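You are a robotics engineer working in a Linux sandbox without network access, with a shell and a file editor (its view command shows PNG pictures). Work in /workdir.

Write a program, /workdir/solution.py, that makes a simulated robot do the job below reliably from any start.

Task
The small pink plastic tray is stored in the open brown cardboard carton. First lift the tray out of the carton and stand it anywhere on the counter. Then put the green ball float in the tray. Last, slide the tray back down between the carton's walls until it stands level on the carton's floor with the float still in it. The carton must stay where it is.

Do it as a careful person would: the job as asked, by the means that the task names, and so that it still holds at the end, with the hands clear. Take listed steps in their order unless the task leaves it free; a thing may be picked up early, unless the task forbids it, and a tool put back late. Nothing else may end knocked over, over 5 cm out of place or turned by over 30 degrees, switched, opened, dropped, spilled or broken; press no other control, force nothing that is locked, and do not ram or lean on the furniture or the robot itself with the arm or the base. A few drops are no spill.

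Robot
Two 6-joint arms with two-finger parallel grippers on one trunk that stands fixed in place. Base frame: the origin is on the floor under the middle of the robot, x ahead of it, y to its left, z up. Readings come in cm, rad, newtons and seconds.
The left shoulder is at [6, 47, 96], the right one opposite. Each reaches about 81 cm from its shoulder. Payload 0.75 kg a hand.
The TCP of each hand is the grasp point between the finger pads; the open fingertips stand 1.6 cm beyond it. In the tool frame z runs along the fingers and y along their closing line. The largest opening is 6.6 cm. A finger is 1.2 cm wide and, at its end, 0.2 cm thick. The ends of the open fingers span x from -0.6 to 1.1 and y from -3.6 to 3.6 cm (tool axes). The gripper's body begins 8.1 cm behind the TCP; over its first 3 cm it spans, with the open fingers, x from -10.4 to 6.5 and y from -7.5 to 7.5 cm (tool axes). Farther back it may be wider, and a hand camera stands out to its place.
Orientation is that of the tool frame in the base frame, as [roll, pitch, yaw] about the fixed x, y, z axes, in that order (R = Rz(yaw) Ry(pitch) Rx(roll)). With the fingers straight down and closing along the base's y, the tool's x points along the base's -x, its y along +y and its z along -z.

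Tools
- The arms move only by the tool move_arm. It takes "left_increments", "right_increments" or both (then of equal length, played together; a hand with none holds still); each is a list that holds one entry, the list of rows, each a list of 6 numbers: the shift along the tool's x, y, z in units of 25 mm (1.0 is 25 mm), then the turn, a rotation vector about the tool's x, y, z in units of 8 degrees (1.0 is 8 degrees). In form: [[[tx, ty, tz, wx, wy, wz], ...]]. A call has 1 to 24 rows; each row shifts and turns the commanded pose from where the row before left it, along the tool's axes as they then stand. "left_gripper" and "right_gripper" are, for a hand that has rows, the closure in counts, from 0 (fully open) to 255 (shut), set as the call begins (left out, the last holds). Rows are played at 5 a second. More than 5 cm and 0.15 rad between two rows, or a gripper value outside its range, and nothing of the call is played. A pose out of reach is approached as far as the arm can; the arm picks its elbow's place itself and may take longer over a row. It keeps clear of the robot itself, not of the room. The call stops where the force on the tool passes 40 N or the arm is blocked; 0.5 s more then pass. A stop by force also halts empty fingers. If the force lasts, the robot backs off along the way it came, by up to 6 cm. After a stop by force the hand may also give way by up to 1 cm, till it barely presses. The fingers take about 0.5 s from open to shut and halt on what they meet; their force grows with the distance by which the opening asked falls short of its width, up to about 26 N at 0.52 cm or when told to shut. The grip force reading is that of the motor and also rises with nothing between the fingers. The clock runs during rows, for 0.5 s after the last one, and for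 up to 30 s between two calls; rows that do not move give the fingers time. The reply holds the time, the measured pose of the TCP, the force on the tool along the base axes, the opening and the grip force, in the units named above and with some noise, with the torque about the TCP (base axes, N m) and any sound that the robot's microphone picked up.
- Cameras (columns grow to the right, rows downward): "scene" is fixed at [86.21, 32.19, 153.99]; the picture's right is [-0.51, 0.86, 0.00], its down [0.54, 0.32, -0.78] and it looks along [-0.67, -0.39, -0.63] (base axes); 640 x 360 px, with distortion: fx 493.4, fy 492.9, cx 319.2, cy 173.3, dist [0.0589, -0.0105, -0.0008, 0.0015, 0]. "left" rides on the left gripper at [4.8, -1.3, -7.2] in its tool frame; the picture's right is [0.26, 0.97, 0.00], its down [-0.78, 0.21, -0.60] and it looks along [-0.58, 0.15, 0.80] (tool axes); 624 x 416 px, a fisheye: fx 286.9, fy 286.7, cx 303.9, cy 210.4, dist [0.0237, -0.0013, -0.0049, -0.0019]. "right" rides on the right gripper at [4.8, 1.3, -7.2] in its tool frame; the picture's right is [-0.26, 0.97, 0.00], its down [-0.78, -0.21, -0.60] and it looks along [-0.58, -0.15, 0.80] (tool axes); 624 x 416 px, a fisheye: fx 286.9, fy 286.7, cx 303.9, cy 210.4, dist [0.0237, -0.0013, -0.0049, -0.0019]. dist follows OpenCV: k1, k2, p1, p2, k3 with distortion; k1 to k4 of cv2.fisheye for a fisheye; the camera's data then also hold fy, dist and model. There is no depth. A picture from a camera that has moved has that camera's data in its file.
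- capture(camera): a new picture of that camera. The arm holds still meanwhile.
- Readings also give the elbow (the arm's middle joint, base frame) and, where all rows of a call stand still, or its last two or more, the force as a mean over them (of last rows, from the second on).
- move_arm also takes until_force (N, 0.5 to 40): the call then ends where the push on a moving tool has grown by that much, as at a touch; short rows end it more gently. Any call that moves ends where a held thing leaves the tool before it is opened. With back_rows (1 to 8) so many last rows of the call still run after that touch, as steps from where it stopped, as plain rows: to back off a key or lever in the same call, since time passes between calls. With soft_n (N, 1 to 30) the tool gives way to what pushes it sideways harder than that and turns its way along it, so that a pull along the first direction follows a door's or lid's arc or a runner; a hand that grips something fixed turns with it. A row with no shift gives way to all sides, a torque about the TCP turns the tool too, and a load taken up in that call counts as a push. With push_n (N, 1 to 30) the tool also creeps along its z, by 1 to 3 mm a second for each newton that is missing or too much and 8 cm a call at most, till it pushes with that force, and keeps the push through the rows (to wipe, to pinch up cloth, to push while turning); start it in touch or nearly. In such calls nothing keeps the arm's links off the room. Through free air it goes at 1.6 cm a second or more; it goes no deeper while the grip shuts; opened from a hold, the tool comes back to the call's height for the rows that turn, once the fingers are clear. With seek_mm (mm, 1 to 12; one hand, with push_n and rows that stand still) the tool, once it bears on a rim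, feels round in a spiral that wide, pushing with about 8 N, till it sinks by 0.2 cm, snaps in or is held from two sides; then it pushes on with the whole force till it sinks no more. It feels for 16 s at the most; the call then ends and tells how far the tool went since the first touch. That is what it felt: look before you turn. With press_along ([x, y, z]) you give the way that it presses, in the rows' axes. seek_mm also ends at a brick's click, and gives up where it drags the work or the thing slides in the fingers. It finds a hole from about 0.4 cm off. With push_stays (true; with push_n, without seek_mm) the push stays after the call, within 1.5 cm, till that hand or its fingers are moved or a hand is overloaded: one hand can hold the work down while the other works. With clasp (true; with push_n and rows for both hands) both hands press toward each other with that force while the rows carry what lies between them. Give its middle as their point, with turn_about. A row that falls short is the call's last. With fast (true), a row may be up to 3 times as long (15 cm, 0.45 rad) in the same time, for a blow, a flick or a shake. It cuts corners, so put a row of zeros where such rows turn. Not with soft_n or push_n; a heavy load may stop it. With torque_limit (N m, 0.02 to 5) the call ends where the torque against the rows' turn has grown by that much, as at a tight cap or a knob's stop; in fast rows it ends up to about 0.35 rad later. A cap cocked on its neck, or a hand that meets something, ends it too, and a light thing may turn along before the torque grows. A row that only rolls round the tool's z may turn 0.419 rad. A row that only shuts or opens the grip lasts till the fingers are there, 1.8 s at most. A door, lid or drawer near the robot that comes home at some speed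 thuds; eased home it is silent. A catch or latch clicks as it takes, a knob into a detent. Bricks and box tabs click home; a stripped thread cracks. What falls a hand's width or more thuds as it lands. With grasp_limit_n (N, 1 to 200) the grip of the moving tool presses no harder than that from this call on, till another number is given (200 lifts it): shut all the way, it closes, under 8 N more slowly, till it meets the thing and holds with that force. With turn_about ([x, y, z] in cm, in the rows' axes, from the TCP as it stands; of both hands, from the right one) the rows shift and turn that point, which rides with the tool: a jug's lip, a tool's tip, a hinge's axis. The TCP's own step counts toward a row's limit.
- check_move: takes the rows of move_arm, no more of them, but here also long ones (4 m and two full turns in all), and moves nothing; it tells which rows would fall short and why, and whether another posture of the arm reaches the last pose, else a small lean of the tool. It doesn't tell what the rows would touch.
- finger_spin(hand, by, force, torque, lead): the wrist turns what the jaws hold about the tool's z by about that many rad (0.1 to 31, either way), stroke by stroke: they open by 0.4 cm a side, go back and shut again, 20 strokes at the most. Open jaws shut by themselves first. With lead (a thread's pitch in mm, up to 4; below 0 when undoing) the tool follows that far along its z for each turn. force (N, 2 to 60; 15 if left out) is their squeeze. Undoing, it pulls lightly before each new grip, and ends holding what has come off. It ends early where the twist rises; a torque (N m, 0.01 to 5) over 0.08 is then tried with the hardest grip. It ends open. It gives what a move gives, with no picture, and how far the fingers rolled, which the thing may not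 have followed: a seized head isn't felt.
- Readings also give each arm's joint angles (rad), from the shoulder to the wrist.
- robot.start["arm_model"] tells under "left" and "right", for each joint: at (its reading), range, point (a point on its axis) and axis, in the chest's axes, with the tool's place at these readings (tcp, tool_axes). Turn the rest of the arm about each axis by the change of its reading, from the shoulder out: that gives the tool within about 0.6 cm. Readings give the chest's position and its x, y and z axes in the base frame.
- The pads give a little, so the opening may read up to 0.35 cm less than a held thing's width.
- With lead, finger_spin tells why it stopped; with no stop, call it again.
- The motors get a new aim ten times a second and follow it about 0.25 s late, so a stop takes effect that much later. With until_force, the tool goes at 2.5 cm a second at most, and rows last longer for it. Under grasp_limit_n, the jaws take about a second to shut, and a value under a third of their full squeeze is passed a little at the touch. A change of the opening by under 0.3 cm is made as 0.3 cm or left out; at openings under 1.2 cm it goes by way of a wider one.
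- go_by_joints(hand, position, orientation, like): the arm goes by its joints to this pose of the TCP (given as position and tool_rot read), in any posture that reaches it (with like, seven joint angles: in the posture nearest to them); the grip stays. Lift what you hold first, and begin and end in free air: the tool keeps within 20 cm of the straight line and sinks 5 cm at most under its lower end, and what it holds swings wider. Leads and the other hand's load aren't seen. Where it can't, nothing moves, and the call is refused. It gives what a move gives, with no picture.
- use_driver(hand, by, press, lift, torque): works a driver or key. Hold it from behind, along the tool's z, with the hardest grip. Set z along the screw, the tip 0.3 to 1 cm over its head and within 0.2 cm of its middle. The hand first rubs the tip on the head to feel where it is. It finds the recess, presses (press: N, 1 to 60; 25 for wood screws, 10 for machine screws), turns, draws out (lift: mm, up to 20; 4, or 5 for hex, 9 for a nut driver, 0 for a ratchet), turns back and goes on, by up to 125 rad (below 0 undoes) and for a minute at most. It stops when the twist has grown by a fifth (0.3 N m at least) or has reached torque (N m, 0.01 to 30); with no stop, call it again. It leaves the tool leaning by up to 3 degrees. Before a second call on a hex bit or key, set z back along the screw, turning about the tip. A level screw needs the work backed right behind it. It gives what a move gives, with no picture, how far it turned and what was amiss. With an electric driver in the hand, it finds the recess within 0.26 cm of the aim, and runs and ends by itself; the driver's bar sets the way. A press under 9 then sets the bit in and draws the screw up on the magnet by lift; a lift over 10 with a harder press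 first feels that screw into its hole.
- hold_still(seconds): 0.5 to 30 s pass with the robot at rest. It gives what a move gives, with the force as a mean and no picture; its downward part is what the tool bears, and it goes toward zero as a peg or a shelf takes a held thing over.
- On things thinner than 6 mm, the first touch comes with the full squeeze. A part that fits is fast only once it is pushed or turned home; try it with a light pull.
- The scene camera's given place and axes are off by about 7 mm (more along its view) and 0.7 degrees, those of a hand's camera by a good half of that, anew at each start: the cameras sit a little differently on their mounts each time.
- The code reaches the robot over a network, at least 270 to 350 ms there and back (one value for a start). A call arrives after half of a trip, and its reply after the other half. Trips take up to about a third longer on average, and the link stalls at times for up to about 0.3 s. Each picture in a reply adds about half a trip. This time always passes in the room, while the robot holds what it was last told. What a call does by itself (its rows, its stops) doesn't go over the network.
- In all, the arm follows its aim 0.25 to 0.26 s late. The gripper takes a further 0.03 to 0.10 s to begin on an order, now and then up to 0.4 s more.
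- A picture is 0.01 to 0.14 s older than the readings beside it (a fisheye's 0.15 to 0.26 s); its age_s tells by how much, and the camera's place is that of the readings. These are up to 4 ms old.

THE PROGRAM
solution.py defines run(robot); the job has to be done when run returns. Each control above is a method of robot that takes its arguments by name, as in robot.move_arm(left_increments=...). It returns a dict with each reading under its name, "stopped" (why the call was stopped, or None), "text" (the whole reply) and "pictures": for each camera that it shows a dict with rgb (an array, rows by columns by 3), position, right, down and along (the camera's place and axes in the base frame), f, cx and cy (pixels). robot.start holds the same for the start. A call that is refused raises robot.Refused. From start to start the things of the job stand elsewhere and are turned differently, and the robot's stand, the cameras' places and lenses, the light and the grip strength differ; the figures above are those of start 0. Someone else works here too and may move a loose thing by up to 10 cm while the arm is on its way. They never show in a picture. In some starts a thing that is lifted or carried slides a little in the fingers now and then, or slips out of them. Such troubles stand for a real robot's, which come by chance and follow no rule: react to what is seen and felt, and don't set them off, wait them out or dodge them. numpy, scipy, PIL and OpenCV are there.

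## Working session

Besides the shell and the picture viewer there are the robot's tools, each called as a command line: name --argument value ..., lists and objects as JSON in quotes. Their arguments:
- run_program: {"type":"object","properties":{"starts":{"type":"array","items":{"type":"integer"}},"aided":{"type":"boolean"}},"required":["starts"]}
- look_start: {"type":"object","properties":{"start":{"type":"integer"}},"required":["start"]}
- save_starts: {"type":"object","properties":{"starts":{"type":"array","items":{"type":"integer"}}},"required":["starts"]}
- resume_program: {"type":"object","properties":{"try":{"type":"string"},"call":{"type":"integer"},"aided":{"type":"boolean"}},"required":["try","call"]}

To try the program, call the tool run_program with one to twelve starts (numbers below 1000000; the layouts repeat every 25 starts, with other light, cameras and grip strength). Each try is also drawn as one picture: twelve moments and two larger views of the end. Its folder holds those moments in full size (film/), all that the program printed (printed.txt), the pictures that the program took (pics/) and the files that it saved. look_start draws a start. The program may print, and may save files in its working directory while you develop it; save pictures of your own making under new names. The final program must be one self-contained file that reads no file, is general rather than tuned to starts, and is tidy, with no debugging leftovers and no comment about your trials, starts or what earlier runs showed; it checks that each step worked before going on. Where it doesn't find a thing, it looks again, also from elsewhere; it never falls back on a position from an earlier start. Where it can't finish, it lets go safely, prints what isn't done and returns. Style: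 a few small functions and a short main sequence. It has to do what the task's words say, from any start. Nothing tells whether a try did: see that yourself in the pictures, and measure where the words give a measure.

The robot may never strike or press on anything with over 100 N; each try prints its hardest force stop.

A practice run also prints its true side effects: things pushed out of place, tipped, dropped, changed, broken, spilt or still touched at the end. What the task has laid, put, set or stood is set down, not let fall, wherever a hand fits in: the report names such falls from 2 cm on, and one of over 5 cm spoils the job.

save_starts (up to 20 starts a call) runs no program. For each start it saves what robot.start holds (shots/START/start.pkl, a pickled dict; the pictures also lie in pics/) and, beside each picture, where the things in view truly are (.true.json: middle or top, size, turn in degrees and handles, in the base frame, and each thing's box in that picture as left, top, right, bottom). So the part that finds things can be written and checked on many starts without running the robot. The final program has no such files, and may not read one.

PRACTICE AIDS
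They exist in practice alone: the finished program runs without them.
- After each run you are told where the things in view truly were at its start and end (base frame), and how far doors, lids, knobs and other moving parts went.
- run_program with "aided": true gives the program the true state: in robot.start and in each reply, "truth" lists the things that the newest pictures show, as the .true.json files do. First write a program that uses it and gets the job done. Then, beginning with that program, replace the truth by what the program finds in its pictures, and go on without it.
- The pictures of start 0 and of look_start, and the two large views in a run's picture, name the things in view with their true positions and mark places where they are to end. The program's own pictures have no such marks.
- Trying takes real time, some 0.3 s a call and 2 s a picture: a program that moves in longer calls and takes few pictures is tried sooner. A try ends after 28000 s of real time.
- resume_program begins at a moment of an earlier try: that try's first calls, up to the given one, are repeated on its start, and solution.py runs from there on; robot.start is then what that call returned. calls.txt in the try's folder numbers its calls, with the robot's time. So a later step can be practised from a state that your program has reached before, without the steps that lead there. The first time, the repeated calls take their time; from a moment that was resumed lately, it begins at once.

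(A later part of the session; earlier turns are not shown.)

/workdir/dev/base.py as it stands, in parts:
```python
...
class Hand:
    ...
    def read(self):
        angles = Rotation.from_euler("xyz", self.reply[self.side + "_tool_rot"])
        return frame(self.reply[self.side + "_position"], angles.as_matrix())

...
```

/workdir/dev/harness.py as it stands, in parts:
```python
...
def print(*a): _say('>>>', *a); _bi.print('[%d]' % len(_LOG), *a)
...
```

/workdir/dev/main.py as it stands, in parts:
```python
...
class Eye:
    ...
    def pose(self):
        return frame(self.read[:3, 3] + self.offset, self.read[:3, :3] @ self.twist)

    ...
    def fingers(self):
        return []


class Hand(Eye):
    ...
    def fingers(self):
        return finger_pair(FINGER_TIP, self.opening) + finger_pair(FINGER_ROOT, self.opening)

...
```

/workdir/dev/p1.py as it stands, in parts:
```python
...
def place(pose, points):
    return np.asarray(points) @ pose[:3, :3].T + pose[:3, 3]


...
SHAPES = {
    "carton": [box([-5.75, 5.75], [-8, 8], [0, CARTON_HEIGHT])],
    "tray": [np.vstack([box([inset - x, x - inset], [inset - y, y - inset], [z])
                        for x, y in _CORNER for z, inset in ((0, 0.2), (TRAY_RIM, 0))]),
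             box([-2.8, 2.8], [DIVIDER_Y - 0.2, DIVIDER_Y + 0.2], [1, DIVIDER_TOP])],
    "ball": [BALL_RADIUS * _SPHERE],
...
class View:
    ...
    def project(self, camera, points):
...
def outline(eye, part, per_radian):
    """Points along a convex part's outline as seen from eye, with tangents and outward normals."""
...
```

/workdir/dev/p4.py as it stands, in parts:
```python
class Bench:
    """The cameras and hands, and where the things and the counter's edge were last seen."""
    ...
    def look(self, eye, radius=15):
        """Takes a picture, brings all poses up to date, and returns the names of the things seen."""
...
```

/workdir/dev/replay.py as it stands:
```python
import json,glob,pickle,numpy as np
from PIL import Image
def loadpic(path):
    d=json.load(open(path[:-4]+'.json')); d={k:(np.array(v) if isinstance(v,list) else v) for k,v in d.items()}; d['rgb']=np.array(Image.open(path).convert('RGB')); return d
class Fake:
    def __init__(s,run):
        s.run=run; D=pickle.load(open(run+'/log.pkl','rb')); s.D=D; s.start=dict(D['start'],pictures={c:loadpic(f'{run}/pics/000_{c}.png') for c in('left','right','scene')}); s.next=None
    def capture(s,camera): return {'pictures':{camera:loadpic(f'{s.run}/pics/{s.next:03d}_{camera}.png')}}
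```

```bash
cd /workdir/dev; cat p1.py p2.py p3.py p4.py > main.py; cat main.py harness.py > ../solution.py
```

```text
(no output)
```

run_program --starts '[0,2,5,11,23,14]' --aided true

```text
start 0: the program ran to its end; ended at 136 s after 84 calls; force stops 0; side effects: none; picture: runs/007_start0/film.png
truly, at the start (base frame, cm): pink desk tray middle [45.9, 12.0, 94.2], turned -90.0 degrees; glass counter top [81.5, 0.0, 92.0], turned -90.0 degrees; ball float middle [51.5, -6.8, 94.1], turned -26.0 degrees; line carton top [45.9, 12.0, 92.4], turned 0.0 degrees; open line carton middle [45.9, 12.0, 94.7], turned 0.0 degrees
truly, at the end (base frame, cm): pink desk tray middle [46.0, 11.9, 94.2], turned -91.0 degrees; ball float middle [46.2, 9.8, 94.9], turned -71.0 degrees; line carton top [45.9, 12.0, 92.4], turned 0.0 degrees; open line carton middle [45.9, 12.0, 94.7], turned 0.0 degrees; steel washer dish middle [73.0, -35.0, 92.7], turned -90.0 degrees
[84] Done: the tray stands in the carton with the ball in it.

start 2: the program ran to its end; ended at 130 s after 80 calls; force stops 0; side effects: none; picture: runs/007_start2/film.png
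truly, at the start (base frame, cm): pink desk tray middle [49.9, 12.0, 94.2], turned -90.0 degrees; glass counter top [76.5, 0.0, 92.0], turned -90.0 degrees; ball float middle [56.2, -5.9, 94.1], turned -148.0 degrees; line carton top [49.9, 12.0, 92.4], turned 0.0 degrees; open line carton middle [49.9, 12.0, 94.7], turned 0.0 degrees; toothbrush middle [66.0, -58.0, 92.8], turned -93.0 degrees; brass shim washer middle [66.6, -35.4, 92.4], turned -90.0 degrees
truly, at the end (base frame, cm): pink desk tray middle [50.1, 12.0, 94.2], turned -89.0 degrees; ball float middle [49.7, 9.9, 94.9], turned 165.0 degrees; line carton top [49.9, 12.0, 92.4], turned 0.0 degrees; open line carton middle [49.9, 12.0, 94.7], turned 0.0 degrees; brass shim washer middle [66.6, -35.4, 92.4], turned -90.0 degrees; steel washer dish middle [68.0, -35.0, 92.7], turned -90.0 degrees; brass shim washer middle [68.6, -33.6, 92.4], turned -90.0 degrees; brass shim washer middle [69.2, -36.2, 92.4], turned -90.0 degrees
truly, parts that move: small reel bail turns from 0 (shut) to 140 (open) degrees: -0 at the start, -0 to -0 on the way, -0 at the end; big reel bail turns from 0 (shut) to 140 (open) degrees: -0 at the start, -0 to -0 on the way, -0 at the end
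[80] Done: the tray stands in the carton with the ball in it.

start 5: the program ran to its end; ended at 178 s after 109 calls; force stops 0; side effects: none; picture: runs/007_start5/film.png
truly, at the start (base frame, cm): pink desk tray middle [42.9, 12.0, 94.2], turned -90.0 degrees; glass counter top [81.5, 0.0, 92.0], turned -90.0 degrees; ball float middle [48.4, -4.0, 94.1], turned 63.0 degrees; line carton top [42.9, 12.0, 92.4], turned 0.0 degrees; open line carton middle [42.9, 12.0, 94.7], turned 0.0 degrees
truly, at the end (base frame, cm): pink desk tray middle [42.5, 13.2, 94.2], turned -98.0 degrees; ball float middle [41.4, 9.5, 94.9], turned -6.0 degrees; line carton top [42.2, 13.4, 92.4], turned 0.0 degrees; open line carton middle [42.2, 13.4, 94.7], turned 0.0 degrees; steel washer dish middle [73.0, -35.0, 92.7], turned -90.0 degrees
[109] Done: the tray stands in the carton with the ball in it.

start 11: the program ran to its end; ended at 189 s after 115 calls; force stops 0; side effects: none; picture: runs/007_start11/film.png
truly, at the start (base frame, cm): pink desk tray middle [44.5, 7.0, 94.2], turned -90.0 degrees; glass counter top [81.5, -5.0, 92.0], turned -90.0 degrees; ball float middle [49.1, -10.1, 94.1], turned -14.0 degrees; line carton top [44.5, 7.0, 92.4], turned 0.0 degrees; open line carton middle [44.5, 7.0, 94.7], turned 0.0 degrees
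truly, at the end (base frame, cm): pink desk tray middle [43.9, 8.0, 94.2], turned -106.0 degrees; ball float middle [43.0, 6.4, 94.9], turned -100.0 degrees; line carton top [43.7, 8.3, 92.4], turned -5.0 degrees; open line carton middle [43.7, 8.3, 94.7], turned -5.0 degrees
[115] Done: the tray stands in the carton with the ball in it.

start 23: the program ran to its end; ended at 289 s after 179 calls; force stops 0; side effects: none; picture: runs/007_start23/film.png
truly, at the start (base frame, cm): pink desk tray middle [38.3, 7.0, 94.2], turned -90.0 degrees; glass counter top [76.5, -5.0, 92.0], turned -90.0 degrees; ball float middle [43.2, -11.4, 94.1], turned 31.0 degrees; line carton top [38.3, 7.0, 92.4], turned 0.0 degrees; open line carton middle [38.3, 7.0, 94.7], turned 0.0 degrees
truly, at the end (base frame, cm): pink desk tray middle [38.4, 6.8, 94.2], turned -90.0 degrees; ball float middle [38.8, 4.8, 94.9], turned -17.0 degrees; line carton top [38.3, 7.0, 92.4], turned 0.0 degrees; open line carton middle [38.3, 7.0, 94.7], turned 0.0 degrees; steel washer dish middle [68.0, -40.0, 92.7], turned -90.0 degrees
[58] Trouble: the tray is not where it was.
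[78] Trouble: the ball is not where it was.
[109] Trouble: the tray is not where it was.
[179] Done: the tray stands in the carton with the ball in it.

start 14: the program ran to its end; ended at 887 s after 471 calls; force stops 0; side effects: ball float on the floor; picture: runs/007_start14/film.png
truly, at the start (base frame, cm): pink desk tray middle [36.2, 12.0, 94.2], turned -90.0 degrees; glass counter top [76.5, 0.0, 92.0], turned -90.0 degrees; ball float middle [43.5, -3.9, 94.1], turned -40.0 degrees; line carton top [36.2, 12.0, 92.4], turned 0.0 degrees; open line carton middle [36.2, 12.0, 94.7], turned 0.0 degrees
truly, at the end (base frame, cm): pink desk tray middle [36.5, 11.9, 94.2], turned -89.0 degrees; line carton top [36.2, 12.0, 92.4], turned 0.0 degrees; open line carton middle [36.2, 12.0, 94.7], turned 0.0 degrees; steel washer dish middle [68.0, -35.0, 92.7], turned -90.0 degrees
truly, parts that move: dark reel bail turns from 0 (shut) to 140 (open) degrees: -0 at the start, -0 to -0 on the way, -0 at the end; dark reel rotor turns from 0 (shut) to 360 (open) degrees: 0 at the start, 0 to 0 on the way, 0 at the end; stripped reel bail turns from 0 (shut) to 140 (open) degrees: -0 at the start, -0 to -0 on the way, -0 at the end; big reel bail turns from 0 (shut) to 140 (open) degrees: -0 at the start, -0 to -0 on the way, -0 at the end
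[54] Trouble: the tray is not where it was.
[88] Trouble: the tray is not where it was.
[144] TEXT ['heard: thud']
[155] Trouble: the tray is not seen level in the carton with the ball in it.
[221] Trouble: the ball cannot be found.
[283] Trouble: the ball cannot be found.
[346] Trouble: the ball cannot be found.
[407] Trouble: the ball cannot be found.
[469] Trouble: the ball cannot be found.
[471] Not done: the tray is not back in the carton with the ball in it.
```

```bash
cd /workdir; cat runs/007_start5/trace.txt | cut -c1-200
```

```text
== survey
[1] look scene off [ 0.13 -0.01  1.09] [ 0.6  0.1 -0. ] edge None
      carton seen [(22, 99), (100, 100), 6, (100, 100)] [40.63 13.52 92.  ] -0.6
      tray   seen [(8, 27), (38, 38), 6, (38, 38)] [-0.22  0.16  2.03] yaw -0.3 tilt 0.5  ERR [-0.22  0.16 -0.17] true yaw 0.0 tilt 0
      ball   seen [(56, 56)] [  5.58 -16.34   2.24]  ERR [ 0.08 -0.34  0.14]
[3] go right x2 [ 32.   -30.55 112.  ] az 0 lean 0 err [-0.03  0.2   0.14] spare 13.2 open 6.6
[5] go left x1 [ 32.    30.55 112.  ] az 0 lean 0 err [0.06 0.13 0.01] spare 13.2 open 6.6
== stand_tray
[7] go left x1 [ 31.    16.52 110.  ] az 0 lean 0 err [-0.1  -0.14 -0.22] spare 8.5 open 6.6
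[8] look left off [-1.9   1.79  0.37] [-4.1 -0.5  0.8] edge None
      carton seen [(77, 134), (132, 132)] [40.63 13.52 92.  ] -0.6
      tray   seen [(47, 47)] [0.12 0.02 2.07] yaw -0.5 tilt 0.7  ERR [ 0.12  0.02 -0.13] true yaw 0.0 tilt 0
      ball   ---- [(0, 0), (0, 0)]
== take_ball_aside
[9] go left x1 [ 32.    30.55 112.  ] az 0 lean 0 err [0.13 0.05 0.21] spare 12.3 open 6.6
== pick_up ball
[10] grip right 6.6 -> 6.6
== approach ball
[12] go right x2 [ 43.07  -6.16 102.52] az 48 lean 30 err [ 0.17  0.33 -0.3 ] spare 9.5 open 6.6
[13] look right off [-1.38  0.89 -0.02] [-4.5 -0.4 -2. ] edge -5.4
      carton seen [(0, 83), (90, 111), 8, (94, 111)] [40.63 13.52 92.  ] -0.6
      tray   ---- [(0, 0), (0, 0), 8, (0, 20)]
      ball   seen [(91, 91)] [  5.91 -16.32   2.1 ]  ERR [ 0.41 -0.32 -0.  ]
[14] go right x1 [ 43.42  -6.12 102.31] az 48 lean 30 err [-0.   -0.32  0.09] spare 9.0 open 6.6
[15] look right off [-2.47  1.04 -0.09] [-1.3 -2.1 -0.4] edge -5.4
      carton seen [(77, 80)] [40.63 13.52 92.  ] -0.6
      tray   ---- [(0, 0), (0, 0), 8, (0, 10)]
      ball   seen [(94, 94)] [  5.38 -16.53   2.29]  ERR [-0.12 -0.53  0.19]
[17] go right x2 [ 42.88  -6.33 102.53] az 48 lean 30 err [-0.1   0.09 -0.04] spare 8.1 open 6.6
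[18] look right off [-2.63  1.09 -0.08] [-0.2 -2.2 -0.2] edge -5.4
      carton seen [(78, 80)] [40.63 13.52 92.  ] -0.6
      tray   ---- [(0, 0), (0, 0), 8, (0, 12)]
      ball   seen [(93, 93)] [  5.28 -16.52   2.34]  ERR [-0.22 -0.52  0.24]
[19] go right x1 [44.61 -4.3  97.86] az 48 lean 30 err [-0.12 -0.16  0.11] spare 7.5 open 6.6
[20] look right off [-2.48  1.17 -0.  ] [-0.7 -1.7 -0.8] edge -5.4
      carton seen [(69, 70)] [40.63 13.52 92.  ] -0.6
      tray   ---- [(0, 0), (0, 0)]
      ball   seen [(0, 131), (87, 103), 3, (88, 103)] [  9.09 -10.33   2.37]  ERR [-0.11 -0.53  0.27]
[21] go right x1 [44.81 -4.29 98.04] az 49 lean 30 err [-0.08 -0.03  0.05] spare 7.6 open 6.6
[23] go right x2 [ 46.49  -2.52 101.22] az 61 lean 45 err [ 0.02 -0.   -0.16] spare 8.8 open 6.6
[24] look right off [-2.9   1.12  0.14] [ 1.8 -1.3 -0.6] edge -5.4
      carton seen [(94, 97)] [40.63 13.52 92.  ] -0.6
      tray   seen [(35, 35)] [ 0.02 -0.1   2.36] yaw -0.4 tilt 0.6  ERR [ 0.02 -0.1   0.16] true yaw 0.0 tilt 0
      ball   seen [(83, 96)] [  8.96 -10.46   2.56]  ERR [-0.24 -0.66  0.46]
[26] go right x2 [ 46.42  -2.55 101.29] az 61 lean 45 err [ 0.05 -0.17  0.04] spare 8.4 open 6.6
[27] look right off [-2.67  1.28  0.05] [ 1.1 -0.7 -0.9] edge -5.4
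      carton seen [(98, 107)] [40.63 13.52 92.  ] -0.6
      tray   seen [(37, 37)] [-0.03 -0.06  2.27] yaw 0.6 tilt 0.2  ERR [-0.03 -0.06  0.07] true yaw 0.0 tilt 0
      ball   seen [(87, 96)] [  9.06 -10.26   2.43]  ERR [-0.14 -0.46  0.33]
[28] go right x1 [48.35  0.95 97.4 ] az 61 lean 45 err [-0.19 -0.07 -0.02] spare 6.6 open 6.6
[29] look right off [-2.67  1.32  0.11] [ 0.9 -0.9 -0.9] edge -5.4
      carton seen [(61, 72), (61, 72)] [40.63 13.52 92.  ] -0.6
      tray   ---- [(0, 0), (0, 0)]
      ball   seen [(113, 131)] [  9.07 -10.27   2.37]  ERR [-0.13 -0.47  0.27]
[30] go right x1 [49.56  3.1  94.86] az 61 lean 45 err [-0.11 -0.17  0.02] spare 5.0 open 6.6
[31] grip right 0 -> 4.06
[32] go right x1 [49.49  3.12 96.84] az 61 lean 45 err [-0.06 -0.04 -0.97] spare 4.7 open 4.06
[33] look right off [-2.67  1.13 -0.05] [ 1.4 -0.7 -0.3] edge -5.4
      carton seen [(55, 73), (55, 73)] [40.63 13.52 92.  ] -0.6
      tray   ---- [(0, 0), (0, 0)]
      ball   seen [(135, 158)] [  8.98 -10.43   3.22] inhand [0.35 0.03 0.38] [0. 0. 0.]  ERR [-0.22 -0.33  0.02]
[34] go right x1 [49.53  2.97 98.  ] az 61 lean 44 err [-0.04  0.01  0.09] spare 3.9 open 4.06
[36] go right x2 [ 46.08 -28.    98.  ] az 61 lean 44 err [ 0.09 -0.13 -0.04] spare 20.1 open 4.06
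[37] go right x1 [ 46.08 -28.    94.75] az 61 lean 44 err [0.08 0.12 0.23] spare 21.4 open 4.06
== pick_up tray
[38] grip left 1.6 -> 1.59
== approach tray
[40] go left x2 [ 35.57  17.76 103.98] az 0 lean 30 err [-0.26 -0.19  0.08] spare 16.2 open 1.59
[41] look left off [-1.6   1.68  0.11] [-1.8 -0.9  3.3] edge -5.4
      carton seen [(119, 119)] [40.63 13.52 92.  ] -0.6
      tray   seen [(114, 115)] [-0.06 -0.16  2.3 ] yaw -0.1 tilt 0.5  ERR [-0.06 -0.06  0.1 ] true yaw 1.0 tilt 0
      ball   ---- [(0, 0), (0, 0)]
[42] go left x1 [ 35.65  17.67 103.85] az -1 lean 30 err [ 0.15  0.09 -0.14] spare 15.8 open 1.59
[43] look left off [-1.63  1.68  0.17] [-1.7 -1.2  3.2] edge -5.4
      carton seen [(113, 113)] [40.63 13.52 92.  ] -0.6
      tray   seen [(114, 114)] [-0.05 -0.15  2.29] yaw -0.2 tilt 0.8  ERR [-0.05 -0.05  0.09] true yaw 1.0 tilt 0
      ball   ---- [(0, 10), (0, 10)]
[44] go left x1 [38.33 17.71 99.19] az -1 lean 31 err [ 0.12  0.03 -0.06] spare 16.9 open 1.59
[45] look left off [-1.59  1.59  0.13] [-1.6 -0.8  3.5] edge -5.4
      carton seen [(109, 109)] [40.63 13.52 92.  ] -0.6
      tray   seen [(62, 63)] [ 0.02 -0.13  2.26] yaw -0.1 tilt 0.1  ERR [ 0.02 -0.03  0.06] true yaw 1.0 tilt 0
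      ball   ---- [(0, 4), (0, 4)]
[46] go left x1 [40.16 17.73 96.16] az -1 lean 30 err [-0.16  0.05  0.02] spare 17.1 open 1.59
[47] grip left 0 -> 0.29
[48] go left x1 [40.04 17.83 98.04] az -1 lean 30 err [-0.04 -0.09  0.18] spare 16.6 open 0.29
[49] look left off [-1.65  1.42  0.09] [-2.  -0.8  4.2] edge -5.4
      carton seen [(112, 112)] [40.63 13.52 92.  ] -0.6
      tray   seen [(157, 178)] [-0.12 -0.27  4.4 ] yaw -1.1 tilt 0.3 inhand [ 1.22 -4.3   3.45] [ 0.8  0.1 -0.2]  ERR [-0.12 -0.07  0.1 ] true yaw 1.0 tilt 0
      ball   ---- [(0, 37), (0, 37)]
== approach carton
[50] go left x1 [ 39.95  17.52 103.  ] az -0 lean 30 err [ 0.04 -0.03 -0.18] spare 14.0 open 0.29
[51] go left x1 [ 40.34   0.27 103.  ] az 2 lean 30 err [ 0.01 -0.06 -0.33] spare 1.0 open 0.29
[52] look left off [-2.29  1.64 -0.06] [-1.9 -0.8  2.4] edge -5.4
      carton seen [(95, 106)] [40.63 13.52 92.  ] -0.6
      tray   seen [(160, 190), (160, 190)] [  0.1  -17.46   8.9 ] yaw 1.7 tilt 0.5 inhand [ 1.25 -4.28  3.47] [ 0.5  0.  -0. ]  ERR [-0.5  -0.06 -0.1 ] true yaw 3.0 tilt 1
      ball   ---- [(0, 2), (0, 2)]
[53] go left x1 [ 40.36   0.28 102.77] az 1 lean 30 err [-0.07 -0.09 -0.19] spare 0.6 open 0.29
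[54] look left off [-2.34  1.63  0.04] [-1.8 -1.   2.3] edge -5.4
      carton seen [(82, 90)] [40.63 13.52 92.  ] -0.6
      tray   seen [(159, 190), (159, 190)] [  0.49 -17.65   8.87] yaw 0.5 tilt 0.2 inhand [ 1.25 -4.29  3.48] [ 0.5 -0.  -0. ]  ERR [-0.41 -0.15  0.07] true yaw 2.0 tilt 1
      ball   ---- [(0, 1), (0, 1)]
[56] go left x2 [40.36  0.29 96.87] az 1 lean 30 err [-0.1   0.05  0.62] spare 2.7 open 0.29
[57] look left off [-2.04  1.47  0.09] [-1.9 -1.2  2.8] edge -5.4
      carton seen [(55, 75), (55, 75), 8, (57, 71)] [40.63 13.52 92.  ] -0.6
      tray   seen [(161, 190), (161, 190)] [  0.79 -17.71   3.68] yaw 0.0 tilt 0.2 inhand [ 1.25 -4.28  3.49] [ 0.6  0.2 -0. ]  ERR [-0.31 -0.11 -0.12] true yaw 1.0 tilt 0
      ball   ---- [(0, 0), (0, 0)]
[58] go left x1 [40.34  0.27 95.38] az 1 lean 30 err [0.06 0.13 0.18] spare 3.4 open 0.29
== let_go
[59] grip left 1.4 -> 1.38
[60] go left x1 [ 36.82   0.34 101.58] az 1 lean 31 err [ 0.08 -0.24 -0.44] spare 2.9 open 1.38
[61] grip left 4 -> 3.98
[62] look left off [-2.06  1.56  0.29] [-1.5 -1.   2.4] edge -5.4
      carton seen [(136, 138)] [40.63 13.52 92.  ] -0.6
      tray   seen [(186, 196)] [  0.65 -17.57   1.92] yaw 0.7 tilt 0.6  ERR [-0.35 -0.27  0.12] true yaw 2.0 tilt 0
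      ball   ---- [(0, 87), (0, 87)]
[64] go left x2 [ 32.    30.55 112.  ] az 0 lean 0 err [ 0.08  0.16 -0.25] spare 11.7 open 3.98
== fill_tray
== approach tray
[66] go right x2 [ 46.16 -27.88  99.  ] az 60 lean 45 err [ 0.08 -0.09  0.03] spare 19.8 open 4.06
[67] go right x1 [41.23 -6.08 99.  ] az -1 lean 30 err [-0.01  0.02 -0.26] spare 8.0 open 4.06
[68] look right off [-3.02  1.45  0.37] [ 0.5 -1.   0.2] edge -5.4
      carton seen [(59, 61)] [40.63 13.52 92.  ] -0.6
      tray   seen [(171, 187)] [  0.67 -17.55   1.86] yaw 1.0 tilt 0.4  ERR [-0.33 -0.25  0.06] true yaw 2.0 tilt 0
      ball   seen [(137, 156)] [  0.5  -19.23   6.65] inhand [0.3  0.01 0.44] [0. 0. 0.]  ERR [-0.5  -0.23  0.35]
[69] go right x1 [41.19 -6.04 96.3 ] az -0 lean 30 err [ 0.06 -0.01  0.05] spare 9.0 open 4.06
[70] look right off [-3.02  1.45  0.37] [ 0.5 -1.   0.2] edge -5.4
      carton ---- [(4, 4), (4, 4), 8, (2, 9)]
      tray   seen [(152, 196), (150, 196), 8, (152, 196)] [  0.75 -17.52   1.93] yaw 1.2 tilt 0.2  ERR [-0.25 -0.22  0.13] true yaw 2.0 tilt 0
      ball   seen [(126, 156), (126, 156)] [  1.06 -19.6    3.77] inhand [ 0.16 -0.05  0.56] [0. 0. 0.]  ERR [-0.34 -0.2   0.27]
[71] go right x1 [41.09 -5.95 94.9 ] az 0 lean 30 err [ 0.22 -0.07  0.52] spare 9.5 open 4.06
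== let_go
[72] grip right 4.9 -> 4.91
[73] go right x1 [ 37.66  -6.01 101.3 ] az 1 lean 31 err [-0.43  0.02 -0.73] spare 9.2 open 4.91
[74] grip right 6.6 -> 6.6
[75] look right off [-3.06  1.6   0.44] [ 0.8 -1.2  0. ] edge -5.4
      carton seen [(48, 52)] [40.63 13.52 92.  ] -0.6
      tray   seen [(159, 179)] [  0.74 -17.55   1.91] yaw 1.0 tilt 0.7  ERR [-0.26 -0.25  0.11] true yaw 2.0 tilt 0
      ball   seen [(67, 73)] [  0.26 -19.6    2.96]  ERR [-0.54 -0.2   0.46]
[77] go right x2 [ 32.   -30.55 112.  ] az 0 lean 0 err [ 0.08 -0.24 -0.01] spare 12.2 open 6.6
== return_tray
== pick_up tray
[78] grip left 1.6 -> 1.59
== approach tray
[79] go left x1 [ 36.21   0.35 103.61] az -0 lean 30 err [ 0.17 -0.2  -0.09] spare 2.3 open 1.59
[80] look left off [-2.02  1.55  0.26] [-1.7 -1.   2.3] edge -5.4
      carton seen [(144, 147)] [40.63 13.52 92.  ] -0.6
      tray   seen [(170, 179)] [  0.68 -17.54   1.86] yaw 0.7 tilt 0.7  ERR [-0.32 -0.24  0.06] true yaw 2.0 tilt 0
      ball   seen [(69, 76)] [  0.3  -19.62   2.86]  ERR [-0.5  -0.22  0.36]
[82] go left x2 [ 36.25   0.36 103.43] az -1 lean 29 err [0.14 0.05 0.89] spare 2.4 open 1.59
[83] look left off [-1.99  1.57  0.17] [-1.8 -0.8  2.3] edge -5.4
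      carton seen [(145, 150)] [40.63 13.52 92.  ] -0.6
      tray   seen [(171, 178)] [  0.69 -17.53   1.84] yaw 0.9 tilt 0.7  ERR [-0.31 -0.23  0.04] true yaw 2.0 tilt 0
      ball   seen [(66, 74)] [  0.31 -19.6    2.86]  ERR [-0.49 -0.2   0.36]
[85] go left x2 [ 35.9    0.37 104.04] az -0 lean 29 err [-0.07 -0.    0.37] spare 2.3 open 1.59
[86] look left off [-2.04  1.61  0.21] [-1.8 -0.9  2.3] edge -5.4
      carton seen [(146, 147)] [40.63 13.52 92.  ] -0.6
      tray   seen [(169, 173)] [  0.66 -17.53   1.88] yaw 0.7 tilt 0.7  ERR [-0.34 -0.23  0.08] true yaw 2.0 tilt 0
      ball   seen [(63, 72)] [  0.27 -19.61   2.91]  ERR [-0.53 -0.21  0.41]
[88] go left x2 [38.86  0.34 98.79] az -1 lean 29 err [ 0.19 -0.03  0.26] spare 3.1 open 1.59
[89] look left off [-2.02  1.43  0.2 ] [-1.7 -0.9  2.7] edge -5.4
      carton seen [(96, 111)] [40.63 13.52 92.  ] -0.6
      tray   seen [(151, 168)] [  0.67 -17.55   1.86] yaw 0.9 tilt 0.2  ERR [-0.33 -0.25  0.06] true yaw 2.0 tilt 0
      ball   seen [(43, 57), (43, 57), 3, (43, 67)] [  0.33 -19.65   2.9 ]  ERR [-0.47 -0.25  0.4 ]
[90] go left x1 [40.57  0.3  95.75] az -0 lean 30 err [-0.07 -0.03 -0.16] spare 3.4 open 1.59
[91] grip left 0 -> 0.29
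[92] go left x1 [40.55  0.29 97.38] az 1 lean 30 err [-0.01 -0.02  0.02] spare 2.7 open 0.29
[93] look left off [-2.05  1.39  0.17] [-1.6 -1.   2.8] edge -5.4
      carton seen [(66, 79), (67, 79), 8, (60, 72)] [40.63 13.52 92.  ] -0.6
      tray   seen [(139, 160)] [  0.45 -17.67   4.16] yaw 3.0 tilt 2.4 inhand [ 1.2  -4.27  2.84] [-3.1 -0.4 -0.6]  ERR [-0.55 -0.27  0.36] true yaw 2.0 tilt 0
      ball   seen [(43, 58), (37, 60)] [  1.18 -20.38   4.42] inhand [-0.41 -7.08  1.39] [0. 0. 0.]  ERR [ 0.38 -0.98 -0.08]
== approach carton
[94] go left x1 [ 40.52   0.2  102.  ] az 0 lean 30 err [-0.11  0.01  0.04] spare 1.0 open 0.29
[96] go left x2 [ 40.47  17.83 102.  ] az -7 lean 30 err [ 0.12  0.24 -0.04] spare 14.7 open 0.29
[97] look left off [-1.76  1.42  0.27] [-1.3 -1.   3.5] edge -5.4
      carton seen [(29, 29)] [40.63 13.52 92.  ] -0.6
      tray   seen [(151, 163)] [0.07 0.02 9.32] yaw 2.2 tilt 4.5 inhand [ 1.25 -4.3   2.41] [-8.1 -1.6 -1. ]  ERR [-0.73 -0.28  1.02] true yaw -1.0 tilt 2
      ball   seen [(51, 57)] [ 0.01 -1.75  9.71] inhand [ 0.22 -6.3   0.57] [0. 0. 0.]  ERR [-0.49 -0.05  0.61]
[98] go left x1 [ 41.    17.99 102.07] az -17 lean 29 err [-0.1  -0.02 -0.05] spare 15.3 open 0.29
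[99] look left off [-1.8   1.45 -0.07] [-2.  -0.7  4.1] edge -5.4
      carton seen [(42, 43)] [40.63 13.52 92.  ] -0.6
      tray   seen [(151, 162)] [-0.22 -0.16  9.32] yaw 0.0 tilt 1.5 inhand [ 1.24 -4.3   2.33] [-9.  -2.4 -1.1]  ERR [-0.72 -0.16  0.92] true yaw -4.0 tilt 7
      ball   seen [(48, 54)] [-0.18 -2.03  9.69] inhand [ 0.14 -6.41  0.69] [0. 0. 0.]  ERR [-0.28 -0.13  0.29]
[101] go left x2 [41.1  18.   95.67] az -19 lean 29 err [0.07 0.02 0.39] spare 18.2 open 0.3
[102] look left off [-1.77  1.42 -0.17] [-1.7  0.5  4. ] edge -5.4
      carton seen [(106, 106)] [40.63 13.52 92.  ] -0.6
      tray   seen [(43, 47)] [ 0.19 -0.26  3.38] yaw 0.2 tilt 2.1 inhand [ 1.25 -4.34  2.77] [-9.2 -5.1 -1.4]  ERR [-0.51 -0.26  0.58] true yaw -4.0 tilt 6
      ball   seen [(51, 64), (51, 64)] [-0.01 -1.84  4.07] inhand [ 0.32 -6.25  0.72] [0. 0. 0.]  ERR [-0.31  0.16  0.27]
[103] go left x1 [41.07 18.1  94.55] az -22 lean 26 err [ 0.13 -0.21  1.3 ] spare 18.3 open 0.34
== let_go
[104] grip left 1.4 -> 1.4
[105] go left x1 [ 38.12  19.12 100.98] az -22 lean 27 err [-0.21  0.15 -0.87] spare 17.9 open 1.44
[106] grip left 4 -> 4.04
[107] look left off [-1.24  0.46 -0.18] [-2.3  0.   2.6] edge -5.4
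      carton seen [(130, 130)] [40.63 13.52 92.  ] -0.6
      tray   seen [(84, 97)] [ 0.19 -0.32  2.28] yaw -7.5 tilt 0.5  ERR [-0.11 -0.12  0.08] true yaw -8.0 tilt 0
      ball   seen [(13, 62), (60, 73), 3, (55, 71)] [-1.13 -3.84  3.27]  ERR [-0.33  0.06  0.37]
[108] go left x1 [ 38.41  18.23 101.  ] az -20 lean 25 err [ 0.04 -0.   -0.23] spare 17.7 open 4.04
[109] go left x1 [ 32.    30.55 112.  ] az 0 lean 0 err [0.13 0.1  0.18] spare 12.6 open 4.04
>>> Done: the tray stands in the carton with the ball in it.
cpu 14.0
```

View /workdir/runs/007_start5/film.png

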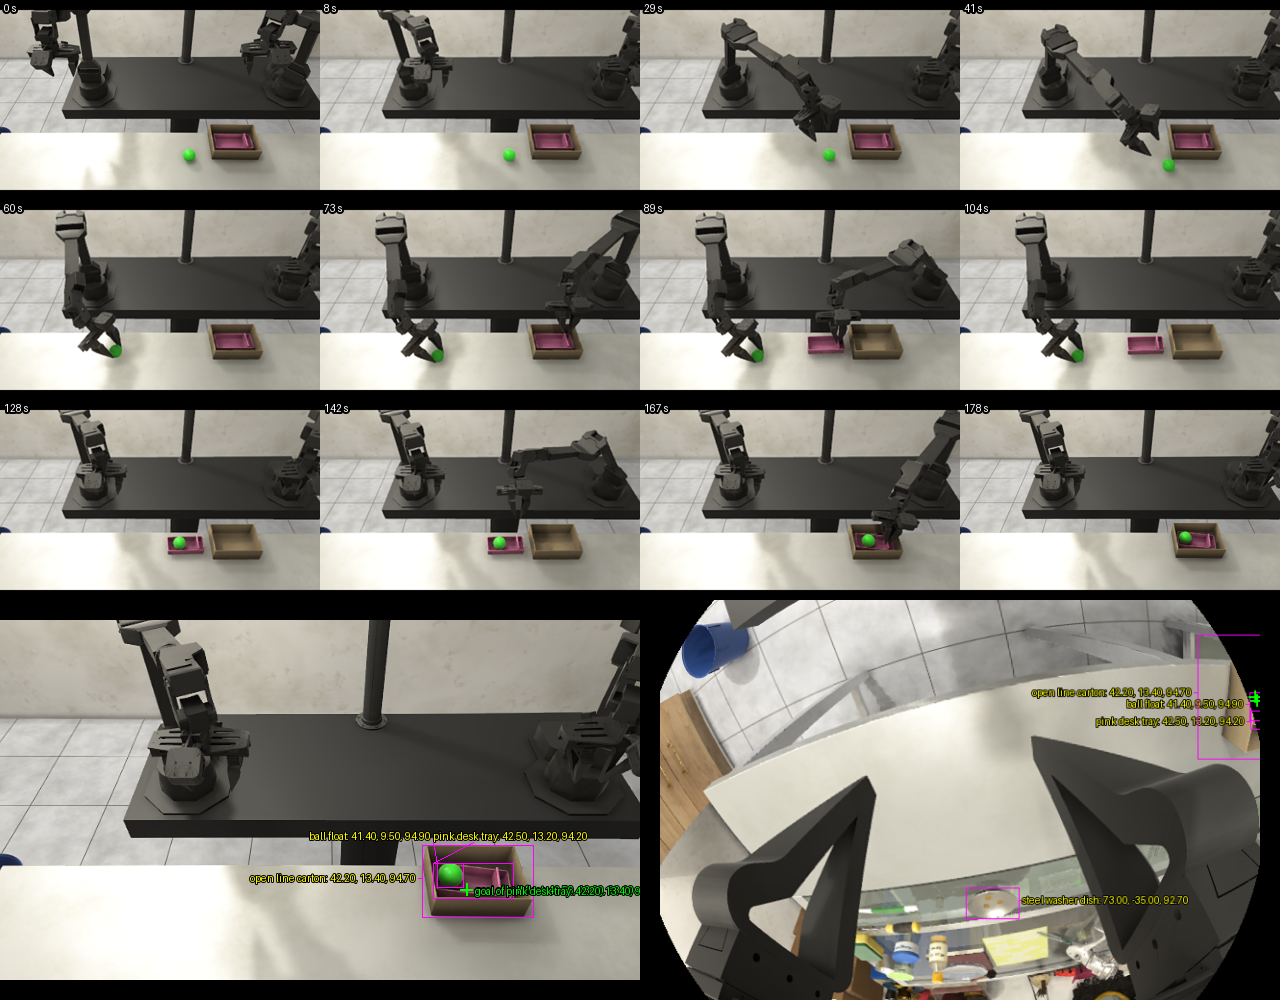

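```bash
cd /workdir/dev; cat util.py; cat > rl.py <<'E'
import sys
for f in ('p1','p2','p3','p4'): exec(open('/workdir/dev/'+f+'.py').read())
from replay import *
from PIL import Image, ImageDraw
np.set_printoptions(precision=2,suppress=True,linewidth=220)
def setup(run,call):
    F=Fake('/workdir/runs/'+run); B=Bench(F); L=[l for l in F.D['looks'] if l['call']==call][0]; b=L['before']
    eye=getattr(B,b['name']); B.things=dict(b['things'])
    for k in ('offset','twist','mount','read_mount','opening'): setattr(eye,k,b[k])
    eye.load=dict(b['load']); F.next=call
    return F,B,eye,L
def draw(view,eye,things,scale=2):
    im=Image.fromarray(view.lens['rgb']).resize((view.rgb.shape[1]*scale,view.rgb.shape[0]*scale),Image.BICUBIC); d=ImageDraw.Draw(im); cam=eye.pose@eye.mount
    items=[(place(p,part),c) for (n,c) in (('carton','yellow'),('tray','cyan'),('ball','red')) if n in things for p in [things[n]] for part in SHAPES[n]]+[(place(eye.pose,f),'blue') for f in eye.fingers()]
    for part,c in items:
        pts=outline(cam[:3,3],part,view.lens['f']/3)[0]
        for x,y in (view.project(cam,pts)+.5)*scale-.5: d.rectangle([x-.5,y-.5,x+.5,y+.5],fill=c)
    return im
def sheet(ims,cols=2,path='/tmp/a.png'):
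    w,h=ims[0].size; S=Image.new('RGB',(w*cols,h*((len(ims)+cols-1)//cols)))
    for i,im in enumerate(ims): S.paste(im,(w*(i%cols),h*(i//cols)))
    if S.size[0]>1900: S=S.resize((1900,int(S.size[1]*1900/S.size[0])),Image.LANCZOS)
    S.save(path)
if __name__=='__main__':
    ims=[]
    for a in sys.argv[2:]:
        F,B,eye,L=setup(sys.argv[1],int(a)); seen=B.look(eye,L['before']['radius']); print(a,seen); im=draw(B.view,eye,B.things); ImageDraw.Draw(im).text((5,5),a+' '+str(seen),fill='red'); ims.append(im)
    sheet(ims,min(2,len(ims)))
E
python rl.py 007_start5 49 93 97 99
```

```text
import pickle, numpy as np, cv2
from PIL import Image, ImageDraw
def crop(rgb,x0,y0,x1,y1,k,gamma=1,pts=()):
    rgb=(255*(rgb/255.)**gamma).astype(np.uint8)
    im=Image.fromarray(rgb).crop((x0,y0,x1,y1)).resize((int((x1-x0)*k),int((y1-y0)*k)),Image.BICUBIC)
    d=ImageDraw.Draw(im)
    for x in range((x0//20+1)*20,x1,20): d.line([((x-x0+.5)*k,0),((x-x0+.5)*k,8)],fill='red'); d.text(((x-x0)*k,10),str(x),fill='red')
    for y in range((y0//20+1)*20,y1,20): d.line([(0,(y-y0+.5)*k),(8,(y-y0+.5)*k)],fill='red'); d.text((10,(y-y0)*k),str(y),fill='red')
    for P,col in pts:
        for u,v in P:
            x,y=(u-x0+.5)*k,(v-y0+.5)*k; d.rectangle([x-.6,y-.6,x+.6,y+.6],fill=col)
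    return im
def montage(ims,cols,path='/tmp/a.png'):
    w=max(i.width for i in ims);h=max(i.height for i in ims)
    M=Image.new('RGB',(w*cols,h*((len(ims)+cols-1)//cols)))
    for j,i in enumerate(ims): M.paste(i,(j%cols*w,j//cols*h))
    M.save(path)Traceback (most recent call last):
  File "/workdir/dev/rl.py", line 27, in <module>
    F,B,eye,L=setup(sys.argv[1],int(a)); seen=B.look(eye,L['before']['radius']); print(a,seen); im=draw(B.view,eye,B.things); ImageDraw.Draw(im).text((5,5),a+' '+str(seen),fill='red'); ims.append(im)
                                              ~~~~~~^^^^^^^^^^^^^^^^^^^^^^^^^^^
  File "<string>", line 12, in look
  File "<string>", line 25, in capture
  File "/workdir/dev/replay.py", line 8, in capture
    def capture(s,camera): return {'pictures':{camera:loadpic(f'{s.run}/pics/{s.next:03d}_{camera}.png')}}
                                                      ~~~~~~~^^^^^^^^^^^^^^^^^^^^^^^^^^^^^^^^^^^^^^^^^^^
  File "/workdir/dev/replay.py", line 4, in loadpic
    d=json.load(open(path[:-4]+'.json')); d={k:(np.array(v) if isinstance(v,list) else v) for k,v in d.items()}; d['rgb']=np.array(Image.open(path).convert('RGB')); return d
                ~~~~^^^^^^^^^^^^^^^^^^^
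FileNotFoundError: [Errno 2] No such file or directory: '/workdir/runs/007_start5/pics/049_left.json'
```

View /tmp/a.png

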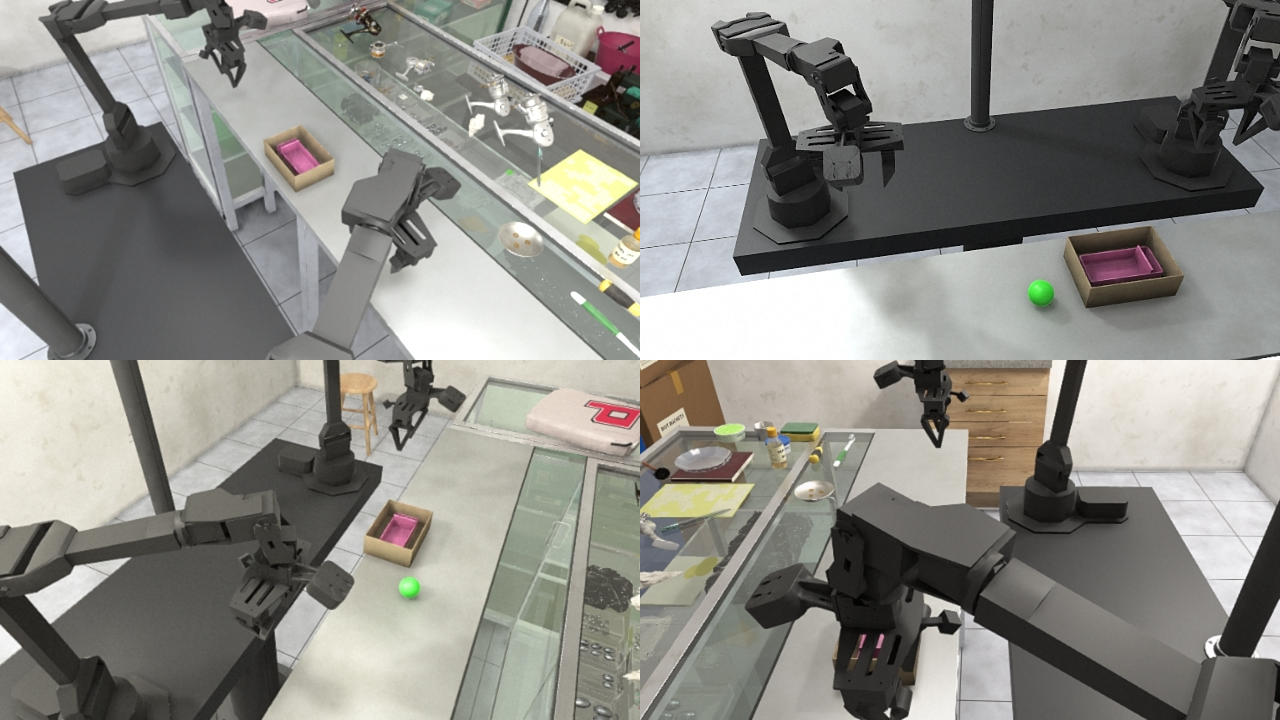

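```bash
cd /workdir; ls runs/007_start5/ runs/007_start5/pics | head -100; ls runs/007_start14/pics | wc -l; ls runs/006_start1/pics | wc -l; df -h . | tail -1; du -sh runs
```

```text
runs/007_start5/:
calls.txt
film
film.png
log.pkl
pics
printed.txt
solution.py
trace.txt

runs/007_start5/pics:
000_left.json
000_left.png
000_right.json
000_right.png
000_scene.json
000_scene.png
001_scene.json
001_scene.png
004_right.json
004_right.png
007_left.json
007_left.png
009_left.json
009_left.png
016_right.json
016_right.png
018_right.json
018_right.png
022_right.json
022_right.png
024_right.json
024_right.png
029_right.json
029_right.png
033_right.json
033_right.png
035_right.json
035_right.png
040_right.json
040_right.png
051_left.json
051_left.png
053_left.json
053_left.png
056_left.json
056_left.png
061_left.json
061_left.png
065_left.json
065_left.png
067_left.json
067_left.png
071_left.json
071_left.png
077_left.json
077_left.png
085_right.json
085_right.png
087_right.json
087_right.png
093_right.json
093_right.png
100_left.json
100_left.png
103_left.json
103_left.png
106_left.json
106_left.png
110_left.json
110_left.png
115_left.json
115_left.png
120_left.json
120_left.png
122_left.json
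122_left.png
125_left.json
125_left.png
131_left.json
131_left.png
250
54
/dev/vda        252G  1.8G   80G   3% /
274M	runs
```

```bash
cd /workdir/dev; head -12 ../runs/007_start5/calls.txt | cut -c1-150; python - <<'E'
s=open('replay.py').read()
s=s.replace("""    def capture(s,camera): return {'pictures':{camera:loadpic(f'{s.run}/pics/{s.next:03d}_{camera}.png')}}""","""    def capture(s,camera):
        caps=[i+1 for i,l in enumerate(s.D['log']) if l[0]=='capture']; files=[f for f in sorted(glob.glob(s.run+'/pics/*.png'),key=lambda f:int(f.split('/')[-1].split('_')[0])) if '/000_' not in f]
        assert len(caps)==len(files),(len(caps),len(files)); f=files[caps.index(s.next)]; assert camera in f
        return {'pictures':{camera:loadpic(f)}}""")
open('replay.py','w').write(s)
E
python rl.py 007_start5 49 93 97 99
```

```text
1 0.3 s capture
2 3.6 s move_arm
3 4.8 s move_arm
4 5.2 s capture
5 7.8 s move_arm
6 8.1 s capture
7 10.8 s move_arm
8 11.2 s capture
9 16.9 s move_arm
10 18.7 s move_arm
11 22.5 s move_arm
12 23.9 s move_arm
49 {'tray', 'carton'}
93 {'ball', 'tray', 'carton'}
97 {'ball', 'tray', 'carton'}
99 {'ball', 'tray', 'carton'}
```

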